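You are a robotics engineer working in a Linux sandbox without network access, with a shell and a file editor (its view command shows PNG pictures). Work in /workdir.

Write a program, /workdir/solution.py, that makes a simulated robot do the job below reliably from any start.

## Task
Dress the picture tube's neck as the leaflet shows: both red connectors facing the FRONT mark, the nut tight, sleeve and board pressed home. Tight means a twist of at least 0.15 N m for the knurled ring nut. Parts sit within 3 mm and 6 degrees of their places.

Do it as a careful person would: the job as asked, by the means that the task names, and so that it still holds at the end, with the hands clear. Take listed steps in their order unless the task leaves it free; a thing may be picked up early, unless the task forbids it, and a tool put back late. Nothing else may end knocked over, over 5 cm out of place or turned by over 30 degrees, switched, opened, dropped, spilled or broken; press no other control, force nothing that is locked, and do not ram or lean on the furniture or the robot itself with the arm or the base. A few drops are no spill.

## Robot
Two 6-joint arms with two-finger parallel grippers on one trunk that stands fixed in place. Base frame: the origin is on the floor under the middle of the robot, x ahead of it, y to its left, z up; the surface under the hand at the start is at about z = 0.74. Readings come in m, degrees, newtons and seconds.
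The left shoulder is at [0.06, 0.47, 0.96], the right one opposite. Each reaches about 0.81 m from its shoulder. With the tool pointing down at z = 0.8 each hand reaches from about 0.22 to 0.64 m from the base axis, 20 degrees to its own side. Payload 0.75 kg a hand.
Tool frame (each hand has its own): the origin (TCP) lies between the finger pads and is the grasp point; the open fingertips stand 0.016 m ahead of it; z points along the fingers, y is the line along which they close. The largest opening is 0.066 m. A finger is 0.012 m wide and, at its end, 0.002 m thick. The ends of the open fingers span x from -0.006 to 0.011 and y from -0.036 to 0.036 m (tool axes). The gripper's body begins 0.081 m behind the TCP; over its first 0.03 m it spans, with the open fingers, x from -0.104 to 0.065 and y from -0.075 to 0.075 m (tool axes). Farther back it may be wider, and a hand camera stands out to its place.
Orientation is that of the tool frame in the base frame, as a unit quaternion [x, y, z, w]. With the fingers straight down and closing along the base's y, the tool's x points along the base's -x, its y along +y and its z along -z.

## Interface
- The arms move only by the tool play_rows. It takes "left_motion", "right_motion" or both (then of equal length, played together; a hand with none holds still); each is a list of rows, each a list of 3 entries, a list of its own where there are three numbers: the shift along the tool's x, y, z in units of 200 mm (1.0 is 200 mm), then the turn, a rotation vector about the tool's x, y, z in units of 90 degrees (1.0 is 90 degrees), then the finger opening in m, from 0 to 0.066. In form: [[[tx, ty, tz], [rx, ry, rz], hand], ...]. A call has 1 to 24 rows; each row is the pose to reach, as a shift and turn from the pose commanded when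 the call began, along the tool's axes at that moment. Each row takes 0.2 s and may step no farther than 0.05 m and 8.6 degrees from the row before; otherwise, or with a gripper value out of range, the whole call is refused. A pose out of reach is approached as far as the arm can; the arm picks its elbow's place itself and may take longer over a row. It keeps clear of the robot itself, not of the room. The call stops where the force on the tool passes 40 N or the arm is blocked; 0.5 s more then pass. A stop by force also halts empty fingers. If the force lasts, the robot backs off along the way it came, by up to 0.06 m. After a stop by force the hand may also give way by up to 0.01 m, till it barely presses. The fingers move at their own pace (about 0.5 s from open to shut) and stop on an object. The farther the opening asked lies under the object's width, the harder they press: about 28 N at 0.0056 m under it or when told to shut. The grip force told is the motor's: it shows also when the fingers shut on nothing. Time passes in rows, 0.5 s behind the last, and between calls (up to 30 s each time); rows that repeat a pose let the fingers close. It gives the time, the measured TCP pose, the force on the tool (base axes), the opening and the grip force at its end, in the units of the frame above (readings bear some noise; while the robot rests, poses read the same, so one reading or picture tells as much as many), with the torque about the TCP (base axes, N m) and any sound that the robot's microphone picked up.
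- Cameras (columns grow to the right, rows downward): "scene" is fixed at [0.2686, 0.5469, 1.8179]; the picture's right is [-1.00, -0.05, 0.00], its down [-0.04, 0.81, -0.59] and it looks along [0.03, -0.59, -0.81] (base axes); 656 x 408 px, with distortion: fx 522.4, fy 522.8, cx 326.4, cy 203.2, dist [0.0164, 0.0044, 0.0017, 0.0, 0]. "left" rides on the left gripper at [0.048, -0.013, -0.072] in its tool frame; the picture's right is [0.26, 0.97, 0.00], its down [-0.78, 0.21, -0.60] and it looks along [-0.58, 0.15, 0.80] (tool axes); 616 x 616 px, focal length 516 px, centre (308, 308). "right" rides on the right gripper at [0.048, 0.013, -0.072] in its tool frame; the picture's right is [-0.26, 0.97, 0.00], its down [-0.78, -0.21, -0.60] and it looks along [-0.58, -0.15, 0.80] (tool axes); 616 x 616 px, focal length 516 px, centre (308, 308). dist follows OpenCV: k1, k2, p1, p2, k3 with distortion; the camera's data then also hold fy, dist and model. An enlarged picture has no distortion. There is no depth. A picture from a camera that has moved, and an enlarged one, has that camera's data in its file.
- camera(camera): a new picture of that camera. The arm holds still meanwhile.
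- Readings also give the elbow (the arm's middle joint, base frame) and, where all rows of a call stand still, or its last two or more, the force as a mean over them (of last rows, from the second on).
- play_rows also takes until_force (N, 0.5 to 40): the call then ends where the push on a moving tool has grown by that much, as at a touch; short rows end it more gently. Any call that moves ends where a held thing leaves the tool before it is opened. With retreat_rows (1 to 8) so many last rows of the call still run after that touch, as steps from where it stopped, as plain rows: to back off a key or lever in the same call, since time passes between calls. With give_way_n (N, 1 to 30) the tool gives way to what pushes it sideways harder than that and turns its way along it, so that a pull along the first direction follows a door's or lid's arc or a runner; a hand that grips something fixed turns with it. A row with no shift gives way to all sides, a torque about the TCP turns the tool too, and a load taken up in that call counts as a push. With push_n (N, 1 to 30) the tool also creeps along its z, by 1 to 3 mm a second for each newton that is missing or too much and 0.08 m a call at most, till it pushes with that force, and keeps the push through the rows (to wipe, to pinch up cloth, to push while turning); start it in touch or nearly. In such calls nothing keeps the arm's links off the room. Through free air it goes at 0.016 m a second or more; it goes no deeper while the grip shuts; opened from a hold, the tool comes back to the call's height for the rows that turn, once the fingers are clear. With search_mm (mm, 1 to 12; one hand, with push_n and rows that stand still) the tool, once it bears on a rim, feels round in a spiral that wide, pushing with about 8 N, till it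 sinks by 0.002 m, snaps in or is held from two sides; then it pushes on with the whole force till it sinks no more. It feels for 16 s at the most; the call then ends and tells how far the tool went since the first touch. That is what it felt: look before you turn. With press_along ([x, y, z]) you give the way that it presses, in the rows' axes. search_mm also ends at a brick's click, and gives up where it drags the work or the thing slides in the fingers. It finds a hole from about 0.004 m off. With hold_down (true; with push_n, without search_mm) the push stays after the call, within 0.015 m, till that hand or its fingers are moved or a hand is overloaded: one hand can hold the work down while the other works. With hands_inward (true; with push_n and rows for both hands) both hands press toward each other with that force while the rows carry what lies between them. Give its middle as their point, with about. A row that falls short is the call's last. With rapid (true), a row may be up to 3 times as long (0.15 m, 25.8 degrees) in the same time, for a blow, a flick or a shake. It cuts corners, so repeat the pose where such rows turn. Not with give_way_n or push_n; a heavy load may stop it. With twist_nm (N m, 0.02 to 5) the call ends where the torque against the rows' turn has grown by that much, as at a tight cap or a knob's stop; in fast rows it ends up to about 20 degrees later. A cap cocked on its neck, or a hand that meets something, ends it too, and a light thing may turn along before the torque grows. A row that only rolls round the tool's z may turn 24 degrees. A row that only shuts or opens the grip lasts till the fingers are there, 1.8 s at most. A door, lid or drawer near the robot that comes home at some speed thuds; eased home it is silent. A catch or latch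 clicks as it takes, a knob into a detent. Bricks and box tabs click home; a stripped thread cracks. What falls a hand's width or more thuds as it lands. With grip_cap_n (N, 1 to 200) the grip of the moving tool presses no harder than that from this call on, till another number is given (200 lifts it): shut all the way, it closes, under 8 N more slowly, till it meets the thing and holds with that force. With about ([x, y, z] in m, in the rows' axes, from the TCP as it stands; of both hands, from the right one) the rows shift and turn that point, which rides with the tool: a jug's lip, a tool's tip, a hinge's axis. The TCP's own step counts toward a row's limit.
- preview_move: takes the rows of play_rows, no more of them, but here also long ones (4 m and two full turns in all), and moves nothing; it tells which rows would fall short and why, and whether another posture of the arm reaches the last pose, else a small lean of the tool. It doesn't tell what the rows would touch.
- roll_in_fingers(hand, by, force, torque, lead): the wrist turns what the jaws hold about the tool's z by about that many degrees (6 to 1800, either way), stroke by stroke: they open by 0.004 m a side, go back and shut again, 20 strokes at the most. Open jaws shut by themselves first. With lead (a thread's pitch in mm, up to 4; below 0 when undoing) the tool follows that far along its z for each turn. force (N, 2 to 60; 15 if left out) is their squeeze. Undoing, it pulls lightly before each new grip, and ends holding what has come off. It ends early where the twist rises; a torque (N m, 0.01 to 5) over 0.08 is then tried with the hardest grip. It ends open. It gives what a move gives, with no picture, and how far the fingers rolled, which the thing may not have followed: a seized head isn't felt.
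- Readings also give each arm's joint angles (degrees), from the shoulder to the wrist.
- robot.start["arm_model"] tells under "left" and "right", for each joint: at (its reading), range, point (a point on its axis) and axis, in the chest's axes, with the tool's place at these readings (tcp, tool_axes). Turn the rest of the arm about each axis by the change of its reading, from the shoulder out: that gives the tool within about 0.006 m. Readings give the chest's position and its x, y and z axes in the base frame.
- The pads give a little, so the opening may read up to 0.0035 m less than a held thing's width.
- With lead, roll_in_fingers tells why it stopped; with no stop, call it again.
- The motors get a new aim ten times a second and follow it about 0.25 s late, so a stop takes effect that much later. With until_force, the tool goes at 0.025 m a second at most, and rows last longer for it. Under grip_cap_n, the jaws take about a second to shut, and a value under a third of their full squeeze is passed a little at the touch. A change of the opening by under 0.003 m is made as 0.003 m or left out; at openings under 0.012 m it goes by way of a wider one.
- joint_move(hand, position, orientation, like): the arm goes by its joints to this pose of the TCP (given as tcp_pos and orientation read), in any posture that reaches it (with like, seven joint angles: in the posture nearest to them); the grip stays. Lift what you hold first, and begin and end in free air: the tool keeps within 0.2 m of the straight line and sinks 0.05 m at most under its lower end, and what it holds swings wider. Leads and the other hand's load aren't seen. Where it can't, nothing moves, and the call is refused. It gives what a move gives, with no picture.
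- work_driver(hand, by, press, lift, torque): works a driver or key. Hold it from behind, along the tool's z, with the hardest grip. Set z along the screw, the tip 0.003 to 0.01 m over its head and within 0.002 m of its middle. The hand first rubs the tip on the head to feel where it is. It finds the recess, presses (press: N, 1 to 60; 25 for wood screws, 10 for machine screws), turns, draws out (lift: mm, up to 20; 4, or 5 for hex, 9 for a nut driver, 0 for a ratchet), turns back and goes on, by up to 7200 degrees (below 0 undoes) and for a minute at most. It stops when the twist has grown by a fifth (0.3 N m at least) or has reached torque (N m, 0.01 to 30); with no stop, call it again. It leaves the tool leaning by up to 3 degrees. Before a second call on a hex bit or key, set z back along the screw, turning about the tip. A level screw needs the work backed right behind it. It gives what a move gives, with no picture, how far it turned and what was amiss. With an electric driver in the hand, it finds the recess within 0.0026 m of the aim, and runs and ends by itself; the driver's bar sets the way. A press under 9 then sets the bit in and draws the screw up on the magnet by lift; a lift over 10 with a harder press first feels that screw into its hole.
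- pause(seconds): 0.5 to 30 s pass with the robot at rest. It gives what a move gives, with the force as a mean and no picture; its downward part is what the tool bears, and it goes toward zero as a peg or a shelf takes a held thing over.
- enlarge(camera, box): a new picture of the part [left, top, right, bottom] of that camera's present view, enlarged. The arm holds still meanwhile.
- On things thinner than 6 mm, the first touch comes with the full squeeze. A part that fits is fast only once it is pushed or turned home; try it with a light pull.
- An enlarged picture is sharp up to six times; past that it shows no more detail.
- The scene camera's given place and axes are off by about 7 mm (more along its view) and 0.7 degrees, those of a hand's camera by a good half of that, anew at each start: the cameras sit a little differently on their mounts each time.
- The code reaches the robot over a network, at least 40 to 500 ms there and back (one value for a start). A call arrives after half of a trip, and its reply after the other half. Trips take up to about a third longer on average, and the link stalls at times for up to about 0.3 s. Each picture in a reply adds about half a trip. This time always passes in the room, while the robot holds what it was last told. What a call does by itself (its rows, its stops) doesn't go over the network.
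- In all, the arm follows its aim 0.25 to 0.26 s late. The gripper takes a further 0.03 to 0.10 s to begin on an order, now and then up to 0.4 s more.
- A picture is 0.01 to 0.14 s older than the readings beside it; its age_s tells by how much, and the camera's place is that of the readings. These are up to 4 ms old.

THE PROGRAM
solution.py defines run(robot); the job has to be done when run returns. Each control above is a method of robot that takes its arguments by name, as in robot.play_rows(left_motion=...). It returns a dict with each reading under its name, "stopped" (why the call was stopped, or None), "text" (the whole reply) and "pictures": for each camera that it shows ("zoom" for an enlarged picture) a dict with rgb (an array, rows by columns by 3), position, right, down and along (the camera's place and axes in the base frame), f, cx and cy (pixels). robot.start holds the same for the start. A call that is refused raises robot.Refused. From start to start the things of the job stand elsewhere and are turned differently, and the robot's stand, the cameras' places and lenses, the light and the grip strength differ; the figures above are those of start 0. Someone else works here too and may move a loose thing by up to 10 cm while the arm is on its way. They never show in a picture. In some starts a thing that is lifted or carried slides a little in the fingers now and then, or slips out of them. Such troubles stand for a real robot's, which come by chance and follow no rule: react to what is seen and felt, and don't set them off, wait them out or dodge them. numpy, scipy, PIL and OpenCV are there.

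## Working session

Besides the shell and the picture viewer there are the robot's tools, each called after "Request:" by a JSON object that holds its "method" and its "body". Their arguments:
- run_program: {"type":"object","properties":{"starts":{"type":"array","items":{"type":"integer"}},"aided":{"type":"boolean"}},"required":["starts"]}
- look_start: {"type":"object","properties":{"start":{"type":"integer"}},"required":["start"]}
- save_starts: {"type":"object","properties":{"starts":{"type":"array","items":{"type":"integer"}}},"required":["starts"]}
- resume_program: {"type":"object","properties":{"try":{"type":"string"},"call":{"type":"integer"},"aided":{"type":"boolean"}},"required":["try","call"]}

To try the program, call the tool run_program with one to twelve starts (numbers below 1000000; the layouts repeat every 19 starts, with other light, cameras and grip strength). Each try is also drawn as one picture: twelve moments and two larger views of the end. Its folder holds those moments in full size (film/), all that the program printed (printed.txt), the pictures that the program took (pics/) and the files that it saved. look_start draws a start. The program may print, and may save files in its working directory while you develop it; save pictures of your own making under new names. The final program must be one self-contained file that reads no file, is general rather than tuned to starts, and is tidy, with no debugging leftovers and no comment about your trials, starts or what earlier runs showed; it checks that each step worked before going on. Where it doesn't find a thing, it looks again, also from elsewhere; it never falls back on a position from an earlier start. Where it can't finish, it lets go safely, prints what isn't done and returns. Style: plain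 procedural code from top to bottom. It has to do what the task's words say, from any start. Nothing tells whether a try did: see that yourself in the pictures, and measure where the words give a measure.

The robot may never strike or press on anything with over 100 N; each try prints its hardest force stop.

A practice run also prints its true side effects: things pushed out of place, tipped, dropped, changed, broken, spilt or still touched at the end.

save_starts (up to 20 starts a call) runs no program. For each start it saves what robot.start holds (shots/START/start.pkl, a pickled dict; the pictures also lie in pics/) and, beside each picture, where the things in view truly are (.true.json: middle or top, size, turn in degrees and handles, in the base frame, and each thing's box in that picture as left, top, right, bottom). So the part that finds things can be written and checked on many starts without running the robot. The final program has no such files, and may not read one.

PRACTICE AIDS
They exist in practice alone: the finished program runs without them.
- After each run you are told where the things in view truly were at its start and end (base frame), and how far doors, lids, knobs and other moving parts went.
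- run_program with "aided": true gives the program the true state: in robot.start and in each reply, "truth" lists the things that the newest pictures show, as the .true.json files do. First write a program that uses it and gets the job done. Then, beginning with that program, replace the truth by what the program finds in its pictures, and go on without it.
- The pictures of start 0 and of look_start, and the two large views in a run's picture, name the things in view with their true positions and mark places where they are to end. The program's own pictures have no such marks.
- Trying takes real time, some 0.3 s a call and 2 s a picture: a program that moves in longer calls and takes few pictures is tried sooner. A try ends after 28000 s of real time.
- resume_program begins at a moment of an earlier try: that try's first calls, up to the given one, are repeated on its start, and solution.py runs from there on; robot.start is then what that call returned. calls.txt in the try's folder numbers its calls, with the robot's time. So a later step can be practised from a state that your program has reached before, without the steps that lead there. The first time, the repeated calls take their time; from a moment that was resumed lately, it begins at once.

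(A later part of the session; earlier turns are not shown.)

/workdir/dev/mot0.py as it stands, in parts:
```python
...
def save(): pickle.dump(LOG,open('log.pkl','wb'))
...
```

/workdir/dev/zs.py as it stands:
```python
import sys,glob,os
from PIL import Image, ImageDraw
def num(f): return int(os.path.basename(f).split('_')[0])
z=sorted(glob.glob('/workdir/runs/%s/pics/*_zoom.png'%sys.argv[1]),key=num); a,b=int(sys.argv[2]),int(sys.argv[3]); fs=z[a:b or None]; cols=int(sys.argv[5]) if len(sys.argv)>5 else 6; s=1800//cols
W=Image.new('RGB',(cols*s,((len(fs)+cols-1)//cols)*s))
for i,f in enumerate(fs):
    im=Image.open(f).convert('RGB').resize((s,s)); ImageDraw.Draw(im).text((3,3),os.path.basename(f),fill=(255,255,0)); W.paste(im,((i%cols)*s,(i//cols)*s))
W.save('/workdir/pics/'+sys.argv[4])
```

View /workdir/pics/a.png

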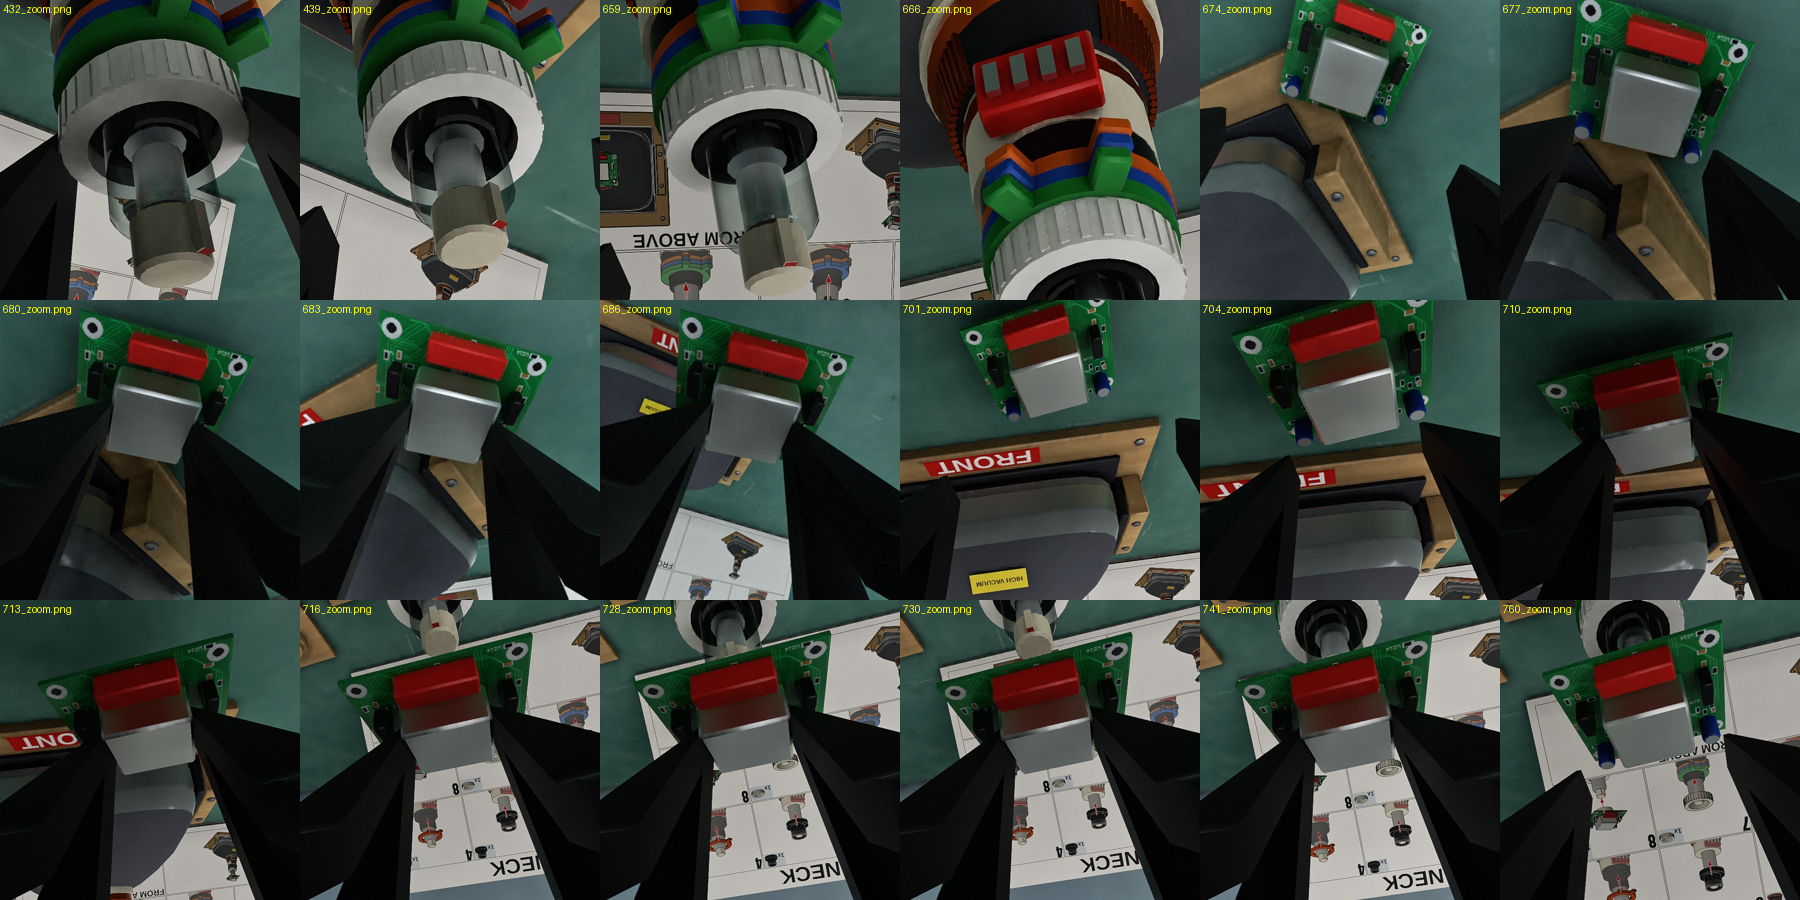

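View /workdir/pics/b.png

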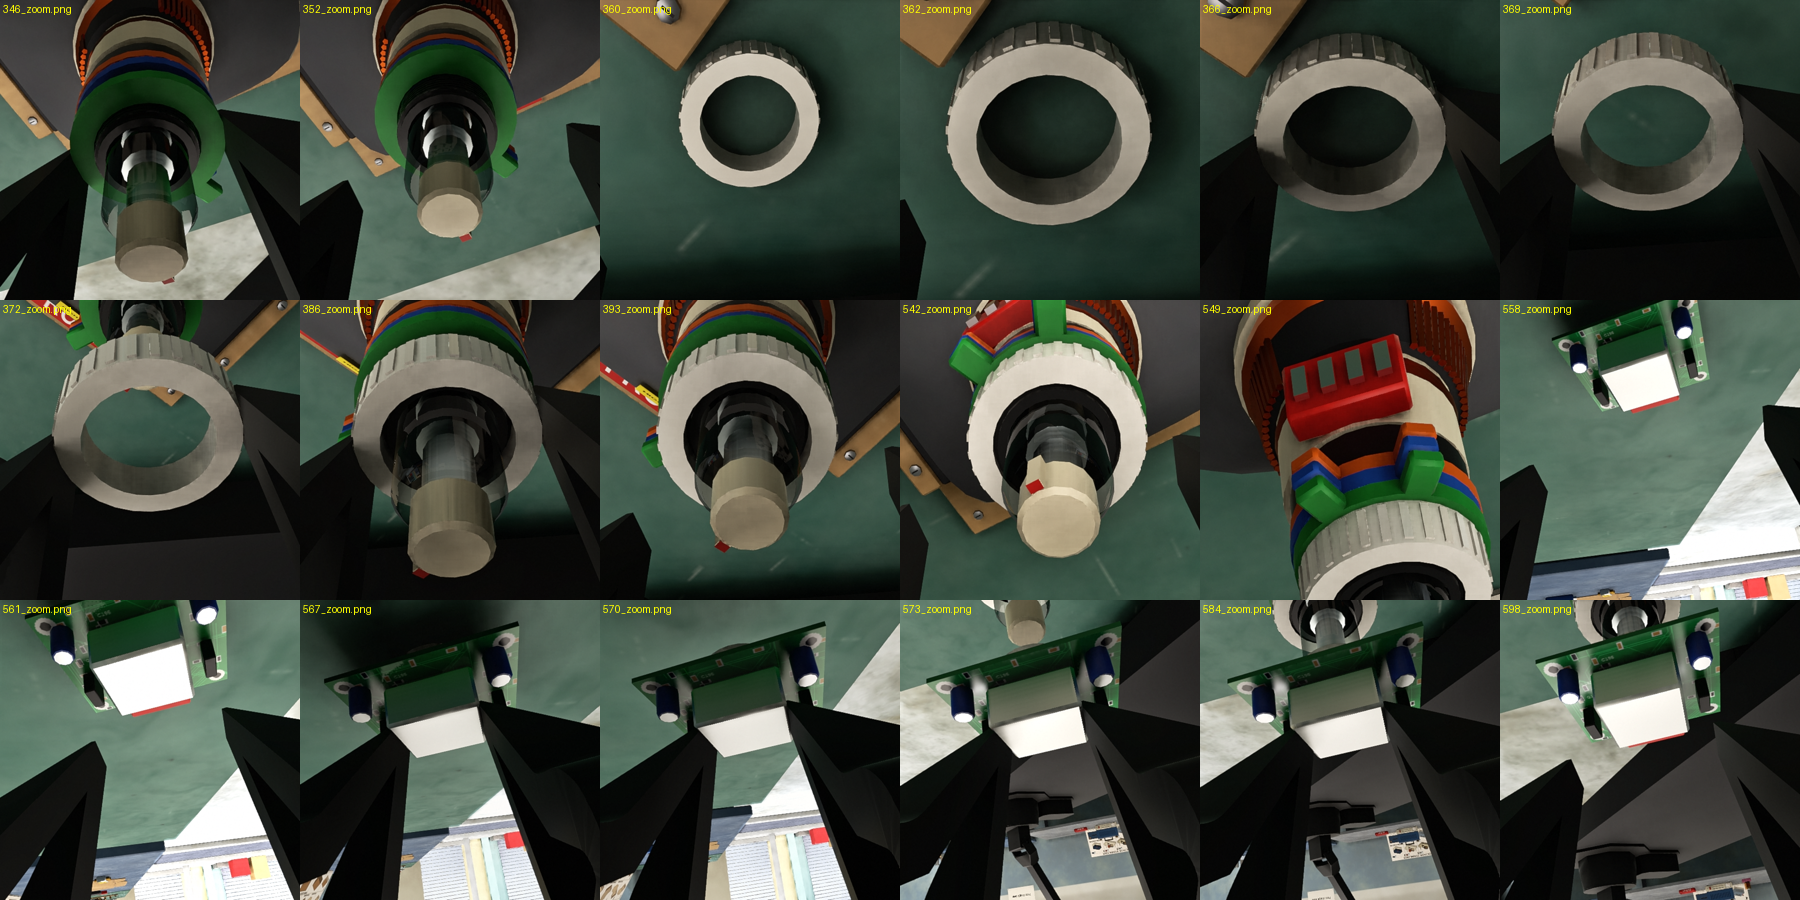

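Request:
{"method": "run_program", "body": {"starts": [144,145,146,147,148,149,150,151,152,153,154,155]}}

```text
start 144: the program ran to its end; ended at 1856 s after 933 calls; force stops 0; side effects: none; picture: runs/090_start144/film.png
truly, at the start (base frame, m): deflection yoke middle [0.505, 0.081, 0.763], turned 83.0 degrees; purity ring middle [0.551, -0.428, 0.76], turned -69.0 degrees; four-pole ring middle [0.538, -0.294, 0.76], turned -104.0 degrees; six-pole ring middle [0.544, -0.361, 0.76], turned -79.0 degrees; magnet sleeve middle [0.545, 0.245, 0.756], turned -61.0 degrees; knurled ring nut middle [0.523, -0.206, 0.745], turned 29.0 degrees; neck board middle [0.366, 0.072, 0.754], turned -131.0 degrees
truly, at the end (base frame, m): deflection yoke middle [0.508, -0.059, 0.856], turned -90.0 degrees; purity ring middle [0.505, -0.06, 0.891], turned -90.0 degrees; four-pole ring middle [0.505, -0.06, 0.895], turned -89.0 degrees; six-pole ring middle [0.505, -0.061, 0.899], turned -88.0 degrees; magnet sleeve middle [0.508, -0.06, 0.896], turned -19.0 degrees; knurled ring nut middle [0.508, -0.06, 0.907], turned -97.0 degrees; neck board middle [0.508, -0.06, 0.949], turned -90.0 degrees
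Looking again: the yoke is not in the fingers.
Looking again: the sleeve is not where it was.
Looking again: the left arm was stopped: stopped in row 16 (left hand): the held thing left the tool; the commanded pose is now the measured one.
The neck is dressed.

start 145: the program ran to its end; ended at 1073 s after 655 calls; force stops 0; side effects: none; picture: runs/090_start145/film.png
truly, at the start (base frame, m): deflection yoke middle [0.501, -0.043, 0.763], turned 48.0 degrees; purity ring middle [0.475, -0.324, 0.76], turned -87.0 degrees; four-pole ring middle [0.502, -0.193, 0.76], turned -122.0 degrees; six-pole ring middle [0.489, -0.259, 0.76], turned -97.0 degrees; magnet sleeve middle [0.364, 0.238, 0.756], turned -32.0 degrees; knurled ring nut middle [0.351, -0.147, 0.745], turned 146.0 degrees; neck board middle [0.25, 0.109, 0.754], turned 179.0 degrees
truly, at the end (base frame, m): deflection yoke middle [0.358, -0.009, 0.856], turned -91.0 degrees; purity ring middle [0.355, -0.01, 0.891], turned -90.0 degrees; four-pole ring middle [0.355, -0.01, 0.895], turned -90.0 degrees; six-pole ring middle [0.355, -0.01, 0.899], turned -90.0 degrees; magnet sleeve middle [0.358, -0.01, 0.896], turned -12.0 degrees; knurled ring nut middle [0.358, -0.01, 0.907], turned 133.0 degrees; neck board middle [0.358, -0.01, 0.949], turned -89.0 degrees
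The neck is dressed.

start 146: the program ran to its end; ended at 1106 s after 585 calls; force stops 0; side effects: none; picture: runs/090_start146/film.png
truly, at the start (base frame, m): deflection yoke middle [0.415, 0.09, 0.763], turned 56.0 degrees; purity ring middle [0.429, -0.404, 0.76], turned -86.0 degrees; four-pole ring middle [0.454, -0.272, 0.76], turned -121.0 degrees; six-pole ring middle [0.442, -0.339, 0.76], turned -96.0 degrees; magnet sleeve middle [0.256, 0.155, 0.756], turned -112.0 degrees; knurled ring nut middle [0.322, -0.274, 0.745], turned 107.0 degrees; neck board middle [0.252, 0.075, 0.754], turned -93.0 degrees
truly, at the end (base frame, m): deflection yoke middle [0.358, -0.11, 0.856], turned -90.0 degrees; purity ring middle [0.354, -0.11, 0.891], turned -90.0 degrees; four-pole ring middle [0.355, -0.11, 0.895], turned -91.0 degrees; six-pole ring middle [0.355, -0.11, 0.899], turned -92.0 degrees; knurled ring nut middle [0.358, -0.11, 0.907], turned 97.0 degrees; neck board middle [0.358, -0.11, 0.949], turned -90.0 degrees; peg board middle [0.446, -0.339, 0.752], turned -101.0 degrees
The neck is dressed.

start 147: the program ran to its end; ended at 1182 s after 649 calls; force stops 0; side effects: none; picture: runs/090_start147/film.png
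truly, at the start (base frame, m): deflection yoke middle [0.536, -0.193, 0.763], turned 84.0 degrees; purity ring middle [0.502, -0.419, 0.76], turned -66.0 degrees; four-pole ring middle [0.481, -0.287, 0.76], turned -101.0 degrees; six-pole ring middle [0.492, -0.354, 0.76], turned -76.0 degrees; magnet sleeve middle [0.523, 0.198, 0.756], turned 30.0 degrees; knurled ring nut middle [0.267, -0.242, 0.745], turned -120.0 degrees; neck board middle [0.3, 0.175, 0.754], turned -125.0 degrees; peg board middle [0.495, -0.353, 0.752], turned -81.0 degrees
truly, at the end (base frame, m): deflection yoke middle [0.409, -0.06, 0.856], turned -89.0 degrees; purity ring middle [0.405, -0.06, 0.891], turned -90.0 degrees; four-pole ring middle [0.404, -0.06, 0.895], turned -90.0 degrees; six-pole ring middle [0.404, -0.06, 0.899], turned -90.0 degrees; magnet sleeve middle [0.408, -0.06, 0.896], turned 48.0 degrees; knurled ring nut middle [0.408, -0.06, 0.907], turned 7.0 degrees; neck board middle [0.408, -0.06, 0.949], turned -90.0 degrees; peg board middle [0.496, -0.352, 0.752], turned -81.0 degrees
The neck is dressed.

start 148: the program ran to its end; ended at 987 s after 632 calls; force stops 0; side effects: none; picture: runs/090_start148/film.png
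truly, at the start (base frame, m): deflection yoke middle [0.317, 0.271, 0.763], turned 91.0 degrees; purity ring middle [0.438, -0.443, 0.76], turned -61.0 degrees; four-pole ring middle [0.405, -0.313, 0.76], turned -96.0 degrees; six-pole ring middle [0.421, -0.379, 0.76], turned -71.0 degrees; magnet sleeve middle [0.37, 0.104, 0.756], turned 8.0 degrees; knurled ring nut middle [0.244, -0.316, 0.745], turned 44.0 degrees; neck board middle [0.298, 0.025, 0.754], turned -84.0 degrees
truly, at the end (base frame, m): deflection yoke middle [0.357, -0.11, 0.856], turned -91.0 degrees; purity ring middle [0.355, -0.11, 0.891], turned -90.0 degrees; four-pole ring middle [0.355, -0.11, 0.895], turned -90.0 degrees; six-pole ring middle [0.355, -0.11, 0.899], turned -90.0 degrees; magnet sleeve middle [0.358, -0.11, 0.896], turned 37.0 degrees; knurled ring nut middle [0.358, -0.11, 0.907], turned 28.0 degrees; neck board middle [0.358, -0.11, 0.949], turned -90.0 degrees; peg board middle [0.425, -0.377, 0.752], turned -76.0 degrees
Looking again: the sleeve is not where it was.
The neck is dressed.

start 149: the program ran to its end; ended at 1256 s after 666 calls; force stops 0; side effects: none; picture: runs/090_start149/film.png
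truly, at the start (base frame, m): deflection yoke middle [0.44, 0.05, 0.763], turned -158.0 degrees; purity ring middle [0.391, -0.406, 0.76], turned -78.0 degrees; four-pole ring middle [0.397, -0.272, 0.76], turned -113.0 degrees; six-pole ring middle [0.394, -0.34, 0.76], turned -88.0 degrees; magnet sleeve middle [0.399, 0.132, 0.756], turned -97.0 degrees; knurled ring nut middle [0.235, -0.318, 0.745], turned -86.0 degrees; neck board middle [0.299, 0.143, 0.754], turned -129.0 degrees; peg board middle [0.397, -0.34, 0.752], turned -93.0 degrees
truly, at the end (base frame, m): deflection yoke middle [0.359, -0.109, 0.856], turned -92.0 degrees; purity ring middle [0.355, -0.11, 0.891], turned -91.0 degrees; four-pole ring middle [0.354, -0.11, 0.895], turned -89.0 degrees; six-pole ring middle [0.355, -0.11, 0.899], turned -90.0 degrees; magnet sleeve middle [0.358, -0.11, 0.896], turned -60.0 degrees; knurled ring nut middle [0.358, -0.11, 0.907], turned -101.0 degrees; neck board middle [0.358, -0.11, 0.949], turned -91.0 degrees; peg board middle [0.397, -0.34, 0.752], turned -93.0 degrees
The neck is dressed.

start 150: the program ran to its end; ended at 854 s after 535 calls; force stops 0; side effects: none; picture: runs/090_start150/film.png
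truly, at the start (base frame, m): deflection yoke middle [0.502, -0.156, 0.763], turned -23.0 degrees; purity ring middle [0.414, -0.393, 0.76], turned -110.0 degrees; four-pole ring middle [0.49, -0.283, 0.76], turned -145.0 degrees; six-pole ring middle [0.452, -0.338, 0.76], turned -120.0 degrees; magnet sleeve middle [0.416, 0.013, 0.756], turned -111.0 degrees; knurled ring nut middle [0.3, -0.328, 0.745], turned -165.0 degrees; neck board middle [0.267, -0.035, 0.754], turned -96.0 degrees
truly, at the end (base frame, m): deflection yoke middle [0.359, -0.16, 0.856], turned -89.0 degrees; purity ring middle [0.354, -0.16, 0.891], turned -90.0 degrees; four-pole ring middle [0.355, -0.16, 0.895], turned -90.0 degrees; six-pole ring middle [0.355, -0.16, 0.899], turned -90.0 degrees; magnet sleeve middle [0.358, -0.16, 0.896], turned -111.0 degrees; knurled ring nut middle [0.358, -0.16, 0.907], turned 178.0 degrees; neck board middle [0.358, -0.16, 0.949], turned -90.0 degrees; peg board middle [0.455, -0.34, 0.752], turned -125.0 degrees
The neck is dressed.

start 151: the program ran to its end; ended at 1057 s after 669 calls; force stops 0; side effects: none; picture: runs/090_start151/film.png
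truly, at the start (base frame, m): deflection yoke middle [0.336, 0.135, 0.763], turned 151.0 degrees; purity ring middle [0.46, -0.357, 0.76], turned -73.0 degrees; four-pole ring middle [0.455, -0.223, 0.76], turned -108.0 degrees; six-pole ring middle [0.457, -0.291, 0.76], turned -83.0 degrees; magnet sleeve middle [0.513, 0.193, 0.756], turned -89.0 degrees; knurled ring nut middle [0.356, -0.161, 0.745], turned -16.0 degrees; neck board middle [0.356, 0.277, 0.754], turned -104.0 degrees
truly, at the end (base frame, m): deflection yoke middle [0.409, -0.011, 0.856], turned -90.0 degrees; purity ring middle [0.405, -0.01, 0.891], turned -89.0 degrees; four-pole ring middle [0.404, -0.011, 0.895], turned -90.0 degrees; six-pole ring middle [0.404, -0.01, 0.899], turned -90.0 degrees; magnet sleeve middle [0.408, -0.01, 0.896], turned -90.0 degrees; knurled ring nut middle [0.408, -0.01, 0.907], turned -89.0 degrees; neck board middle [0.408, -0.01, 0.949], turned -90.0 degrees; peg board middle [0.459, -0.289, 0.752], turned -89.0 degrees
The neck is dressed.

start 152: the program ran to its end; ended at 884 s after 608 calls; force stops 0; side effects: none; picture: runs/090_start152/film.png
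truly, at the start (base frame, m): deflection yoke middle [0.312, 0.154, 0.763], turned -116.0 degrees; purity ring middle [0.368, -0.575, 0.76], turned -85.0 degrees; four-pole ring middle [0.39, -0.443, 0.76], turned -120.0 degrees; six-pole ring middle [0.379, -0.51, 0.76], turned -95.0 degrees; magnet sleeve middle [0.344, 0.028, 0.756], turned -104.0 degrees; knurled ring nut middle [0.333, -0.36, 0.745], turned 159.0 degrees; neck board middle [0.298, -0.062, 0.754], turned -143.0 degrees; leaflet middle [0.619, -0.296, 0.873], turned -110.0 degrees; peg board middle [0.382, -0.51, 0.752], turned -100.0 degrees
truly, at the end (base frame, m): deflection yoke middle [0.359, -0.21, 0.856], turned -91.0 degrees; purity ring middle [0.354, -0.21, 0.891], turned -90.0 degrees; four-pole ring middle [0.354, -0.21, 0.895], turned -90.0 degrees; six-pole ring middle [0.355, -0.21, 0.899], turned -91.0 degrees; magnet sleeve middle [0.358, -0.21, 0.896], turned -104.0 degrees; knurled ring nut middle [0.358, -0.21, 0.907], turned 144.0 degrees; neck board middle [0.358, -0.21, 0.949], turned -89.0 degrees; peg board middle [0.382, -0.51, 0.752], turned -99.0 degrees
The neck is dressed.

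start 153: the program ran to its end; ended at 1021 s after 631 calls; force stops 0; side effects: none; picture: runs/090_start153/film.png
truly, at the start (base frame, m): deflection yoke middle [0.529, 0.116, 0.763], turned -81.0 degrees; purity ring middle [0.447, -0.392, 0.76], turned -73.0 degrees; four-pole ring middle [0.443, -0.258, 0.76], turned -108.0 degrees; six-pole ring middle [0.445, -0.326, 0.76], turned -83.0 degrees; magnet sleeve middle [0.405, 0.221, 0.756], turned -120.0 degrees; knurled ring nut middle [0.317, -0.192, 0.745], turned 37.0 degrees; neck board middle [0.36, 0.118, 0.754], turned -157.0 degrees
truly, at the end (base frame, m): deflection yoke middle [0.408, -0.061, 0.856], turned -89.0 degrees; purity ring middle [0.405, -0.06, 0.891], turned -89.0 degrees; four-pole ring middle [0.405, -0.06, 0.895], turned -89.0 degrees; six-pole ring middle [0.404, -0.06, 0.899], turned -90.0 degrees; magnet sleeve middle [0.408, -0.06, 0.896], turned -80.0 degrees; knurled ring nut middle [0.408, -0.06, 0.907], turned 23.0 degrees; neck board middle [0.408, -0.06, 0.949], turned -89.0 degrees; peg board middle [0.449, -0.325, 0.752], turned -89.0 degrees
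The neck is dressed.

start 154: the program ran to its end; ended at 923 s after 600 calls; force stops 0; side effects: none; picture: runs/090_start154/film.png
truly, at the start (base frame, m): deflection yoke middle [0.529, -0.083, 0.763], turned 114.0 degrees; purity ring middle [0.542, -0.504, 0.76], turned -51.0 degrees; four-pole ring middle [0.487, -0.381, 0.76], turned -86.0 degrees; six-pole ring middle [0.514, -0.443, 0.76], turned -61.0 degrees; magnet sleeve middle [0.441, 0.066, 0.756], turned -76.0 degrees; knurled ring nut middle [0.383, -0.359, 0.745], turned -124.0 degrees; neck board middle [0.355, 0.025, 0.754], turned -116.0 degrees
truly, at the end (base frame, m): deflection yoke middle [0.409, -0.16, 0.856], turned -87.0 degrees; purity ring middle [0.405, -0.16, 0.891], turned -90.0 degrees; four-pole ring middle [0.405, -0.16, 0.895], turned -89.0 degrees; six-pole ring middle [0.405, -0.16, 0.899], turned -90.0 degrees; magnet sleeve middle [0.408, -0.16, 0.896], turned -75.0 degrees; knurled ring nut middle [0.408, -0.16, 0.907], turned -138.0 degrees; neck board middle [0.408, -0.16, 0.949], turned -89.0 degrees; peg board middle [0.517, -0.441, 0.752], turned -66.0 degrees
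The neck is dressed.

start 155: the program ran to its end; ended at 994 s after 623 calls; force stops 0; side effects: none; picture: runs/090_start155/film.png
truly, at the start (base frame, m): deflection yoke middle [0.427, 0.082, 0.763], turned -113.0 degrees; purity ring middle [0.489, -0.356, 0.76], turned -70.0 degrees; four-pole ring middle [0.477, -0.223, 0.76], turned -105.0 degrees; six-pole ring middle [0.483, -0.29, 0.76], turned -80.0 degrees; magnet sleeve middle [0.548, 0.209, 0.756], turned -115.0 degrees; knurled ring nut middle [0.394, -0.204, 0.745], turned 6.0 degrees; neck board middle [0.259, 0.155, 0.754], turned 12.0 degrees; peg board middle [0.486, -0.289, 0.752], turned -85.0 degrees
truly, at the end (base frame, m): deflection yoke middle [0.409, -0.06, 0.856], turned -90.0 degrees; purity ring middle [0.405, -0.06, 0.891], turned -90.0 degrees; four-pole ring middle [0.405, -0.06, 0.895], turned -90.0 degrees; six-pole ring middle [0.405, -0.06, 0.899], turned -90.0 degrees; magnet sleeve middle [0.408, -0.06, 0.896], turned -105.0 degrees; knurled ring nut middle [0.408, -0.06, 0.907], turned -20.0 degrees; neck board middle [0.408, -0.06, 0.949], turned -90.0 degrees
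The neck is dressed.
```

```bash
cd /workdir; sed -n 1470,1678p solution.py
```

```text
    if name in PRESSED:
        return WORLD["snapped"] and over_seat(name, pose) < 0.006
    if name == "nut":
        return over_seat(name, pose) < 0.007 and pose[1][2, 2] > np.cos(np.radians(4))
    return over_seat(name, pose) < 0.0025 and abs(off_front(pose[1])) < np.radians(3.5)


def make_sure(name, pose):
    """Take the part on the neck again for as long as it does not sit right."""
    model = PARTS[name]
    for _ in range(5):
        if sits_right(name, pose):
            return
        if askew(pose):
            raise LookupError(f"the {name} hangs askew")
        leg = approach_neck(name, pose)
        arm, (p, R) = leg["arm"], grip_pose(name, (pose[0] + 0.0015 * UP, pose[1]), leg["turn"], leg["lean"])
        settle(arm, (p + 0.015 * UP, R), 0.0015, 3)
        close_on(arm, name, pose, (p, R))
        if height_of(arm) > model["entry"][1]:
            heave(arm, 0.7, 0.025 - height_of(arm))
            thread_on(leg, name)
        elif "front" in model and name not in PRESSED:
            heave(arm, 0.3, 0.006)
            inspect_held(arm, name)
        pose = bring_home(arm, name)
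    raise RuntimeError(f"the {name} does not come to sit right")


def best_stroke():
    """The arm, and the lean, first heading and angle of the stroke, that suit best for turning the nut."""
    best = (-np.inf,)
    for arm in ARMS.values():
        costs = neck_costs(arm, "nut")
        for (i, heading), (j, lean), steps in itertools.product(enumerate(HEADINGS), enumerate(LEANS), range(4, 17)):
            worth = 2 * steps - costs[i - np.arange(steps + 1), j].max()
            if worth > best[0]:
                best = worth, arm, lean, heading, steps * HEADINGS[1]
    if len(best) == 1:
        raise RuntimeError("no hand has room to turn the nut")
    return best[1:]


def approach_nut(undo):
    """Bring an empty hand over the nut. Returns the arm, its grip with the fingertips clear of the rings, and a stroke's angle."""
    withdraw()
    arm, lean, heading, angle = best_stroke()
    nut = upright(WORLD["tube"][0] + (PARTS["nut"]["seat"] + 0.003 + 0.0025 * np.sin(lean)) * UP)
    p, R = grip_pose("nut", nut, heading - angle if undo else heading, lean)
    open_for(arm, "nut")
    move(arm, overhead(arm, p + 0.06 * UP, R), (p + 0.06 * UP, R))
    return arm, (p, R), angle if undo else -angle


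def stroke(arm, grip, angle, twist=0):
    """Grip the nut, turn it by the angle or till it is tight, and let go. Takes the twist felt so far and returns the new one."""
    (p, R), way, turned = grip, np.sign(angle), 0
    move(arm, (p + 0.022 * UP, R))
    settle(arm, (p + 0.012 * UP, R), 0.0015, 3)
    settle(arm, (p, R), 0.002, 3)
    set_grip(arm, 0.031)
    if not gripping(arm, "nut"):
        raise LookupError("the nut is not between the fingers")
    while turned < abs(angle) and twist < TIGHT and (way > 0 or where(arm)[0][2] > p[2] - 0.002):
        step = np.radians(15 if abs(twist) < 0.12 else 4)
        swivel(arm, way * step, -way * 0.0001)
        turned, twist = turned + step, arm["torque"][2]
    let_go(arm, "nut")
    return twist


def tighten():
    """Screw the nut down stroke by stroke, till the twist is well over what is asked."""
    (arm, grip, angle), twist = approach_nut(undo=False), 0
    for _ in range(int(np.radians(2400) / abs(angle))):
        twist = stroke(arm, grip, angle, twist)
        if twist >= TIGHT:
            break
    if twist < TIGHT or over_seat("nut", look_at_neck(arm, "nut", PARTS["nut"]["seat"])) > 0.0025:
        raise RuntimeError("the nut does not come down tight")


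def tab_turn(name, picture):
    """How far a ring on the neck is turned from FRONT, by the ends of its tabs; None if the picture does not show them."""
    (cap, axes), angles = WORLD["tube"], np.radians(np.arange(-40, 40, 0.5))
    ends, colour = patch(30.3, 30.3, 3, 0, (-25, 25)) + PARTS[name]["seat"] * UP, PARTS[name]["front"][0]
    grid = np.array([cap + ends @ (axes @ rz(a)).T for a in angles])
    scores = np.max([likeness(colours_at(picture, grid + z * UP)[0], colour, 0.12) for z in (0.001, 0.0025, 0.004)], 0).mean(1)
    return np.median(angles[scores >= 0.8 * scores.max()]) if scores.max() > 0.3 else None


def crooked_ring(limit):
    """Look at the rings from the front. Returns the lowest one that is turned by over so many degrees, and its turn; or None."""
    cap, axes = WORLD["tube"]
    point = cap + PARTS["blue ring"]["seat"] * UP + 0.027 * axes[:, 0]
    for aside, arm in itertools.product((0, -0.3, 0.3), ARMS.values()):
        pose = look_at(arm, point, yaw_of(axes) + np.pi + aside, 0.5, 0.1)
        if not arm["knows_neck"] or np.isinf(strain(arm, *pose)):
            continue
        withdraw()
        move(arm, overhead(arm, *pose), pose, rest=3)
        picture = close_up(arm, point, 0.03)
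        turns = {name: tab_turn(name, picture) for name in ORDER if "ring" in name}
        if None not in turns.values():
            return next(((name, angle) for name, angle in turns.items() if abs(angle) > np.radians(limit)), None)
    raise LookupError("the rings' tabs are not to be seen")


def straighten(name, angle):
    """Reach past the loosened nut and turn a ring back by the angle. The rings over it turn along."""
    cap, axes = WORLD["tube"]
    pose = cap + (PARTS[name]["seat"] + 0.0005) * UP, axes @ rz(angle)
    leg = approach_neck(name, pose)
    arm, (p, R) = leg["arm"], grip_pose(name, pose, leg["turn"], leg["lean"])
    settle(arm, (p + 0.022 * UP, R), 0.0015, 3)
    settle(arm, (p, R), 0.0007, 5)
    set_grip(arm, PARTS[name]["width"] - 0.012)
    swivel(arm, -angle)
    let_go(arm, name)


def clamp_rings():
    """Tighten the nut. If a ring has turned meanwhile, ease the nut off, set the rings straight and tighten it again."""
    for _ in range(3):
        tighten()
        if not crooked_ring(4.5):
            return
        print("A ring has turned under the nut.")
        stroke(*approach_nut(undo=True))
        for _ in range(6):
            crooked = crooked_ring(3)
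            if not crooked:
                break
            straighten(*crooked)
    raise RuntimeError("the rings do not stay straight under the nut")


def withdraw():
    """Put back what is held, and bring both hands up and away."""
    for arm in ARMS.values():
        holds = arm["load"] is not None and gripping(arm, arm["part"])
        if where(arm)[0][2] < WORLD["table"] + TRAVEL - 0.02 or arm["load"]:
            if not holds:
                set_grip(arm, max(arm["opening"], PARTS[arm["part"]]["width"] + 0.008))
            heave(arm, 0.3, 0.03)
            move(arm, *way_out(arm, *where(arm)))
        if holds:
            set_down(arm, arm["part"], *WORLD["put_back"])
        arm["load"] = None
        park(arm)


def find_again(name, poses):
    """Look for the part standing on the table, else on the neck, else lying on the mat, where it is stood up.
    Returns its pose; one that hangs askew on the neck counts as loose."""
    model = PARTS[name]
    withdraw()
    WORLD["loose"] = {part: pose for part, pose in WORLD["loose"].items() if part in ORDER and part != name}
    find_parts(survey(poses), [part for part in ORDER if part not in WORLD["done"] + [name]])
    fallen = find_stray(name, WORLD["pictures"])
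    if name in WORLD["loose"]:
        return WORLD["loose"][name]
    try:
        pose = on_neck(name, close_views(WORLD["tube"][0] + (model["seat"] / 2 + model["face"]) * UP, model["radius"] + 0.03), np.pi)
    except LookupError:
        if not fallen:
            raise
        stand_up(*fallen)
        return WORLD["loose"][name]
    if askew(pose):
        enter(name, pose)
    return pose


def dress(name):
    """Mount one part. After a surprise, look for it again and go on from where it is."""
    WORLD["snapped"] = False
    for attempt in range(8):
        try:
            if attempt or name not in WORLD["loose"]:
                pose = find_again(name, SURVEY if attempt % 2 else OTHER_SURVEY)
            if name in WORLD["loose"]:
                leg = fetch(name)
                thread_on(leg, name)
                pose = bring_home(leg["arm"], name)
            make_sure(name, pose)
            if name == "nut":
                clamp_rings()
            return withdraw()
        except LookupError as surprise:
            print(f"Looking again: {surprise}.")
    raise RuntimeError(f"the {name} could not be mounted")


def run(robot):
    begin(robot)
    try:
        take_stock()
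        for name in ORDER:
            dress(name)
            WORLD["done"].append(name)
        print("The neck is dressed.")
    except (RuntimeError, LookupError, robot.Refused) as reason:
        print(f"Stopped, because {reason}. Not done: {', '.join(part for part in ORDER if part not in WORLD['done'])}.")
    try:
        if "table" in WORLD:
            withdraw()
    except (LookupError, robot.Refused) as reason:
        print(f"The hands could not be parked: {reason}.")
```

```bash
cd /workdir; cmp solution.py dev/clean_v9.py && cmp solution.py runs/090_start155/solution.py && echo same; grep -n "^TIGHT" solution.py; cat runs/090_start144/printed.txt runs/089_start132/printed.txt | cut -c1-200; python3 dev/zs.py 090_start146 -18 0 a.png 6; python3 - <<'E'
import glob,os
from PIL import Image, ImageDraw
def num(f): return int(os.path.basename(f).split('_')[0])
for r,o in (('090_start144','b.png'),('089_start132','c.png')):
    z=sorted(glob.glob('/workdir/runs/%s/pics/*_zoom.png'%r),key=num)
    cols=12; s=150
    W=Image.new('RGB',(cols*s,((len(z)+cols-1)//cols)*s))
    for i,f in enumerate(z):
        im=Image.open(f).convert('RGB').resize((s,s)); ImageDraw.Draw(im).text((3,3),str(num(f)),fill=(255,255,0)); W.paste(im,((i%cols)*s,(i//cols)*s))
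    W.save('/workdir/pics/'+o); print(r,len(z))
E
```

```text
same
1352:TIGHT = 0.42
Looking again: the yoke is not in the fingers.
Looking again: the sleeve is not where it was.
Looking again: the left arm was stopped: stopped in row 16 (left hand): the held thing left the tool; the commanded pose is now the measured one.
The neck is dressed.
Looking again: the yoke is not where it was.
Looking again: the left arm was stopped: stopped in row 10 (left hand): the held thing left the tool; the commanded pose is now the measured one.
The neck is dressed.
090_start144 96
089_start132 88
```

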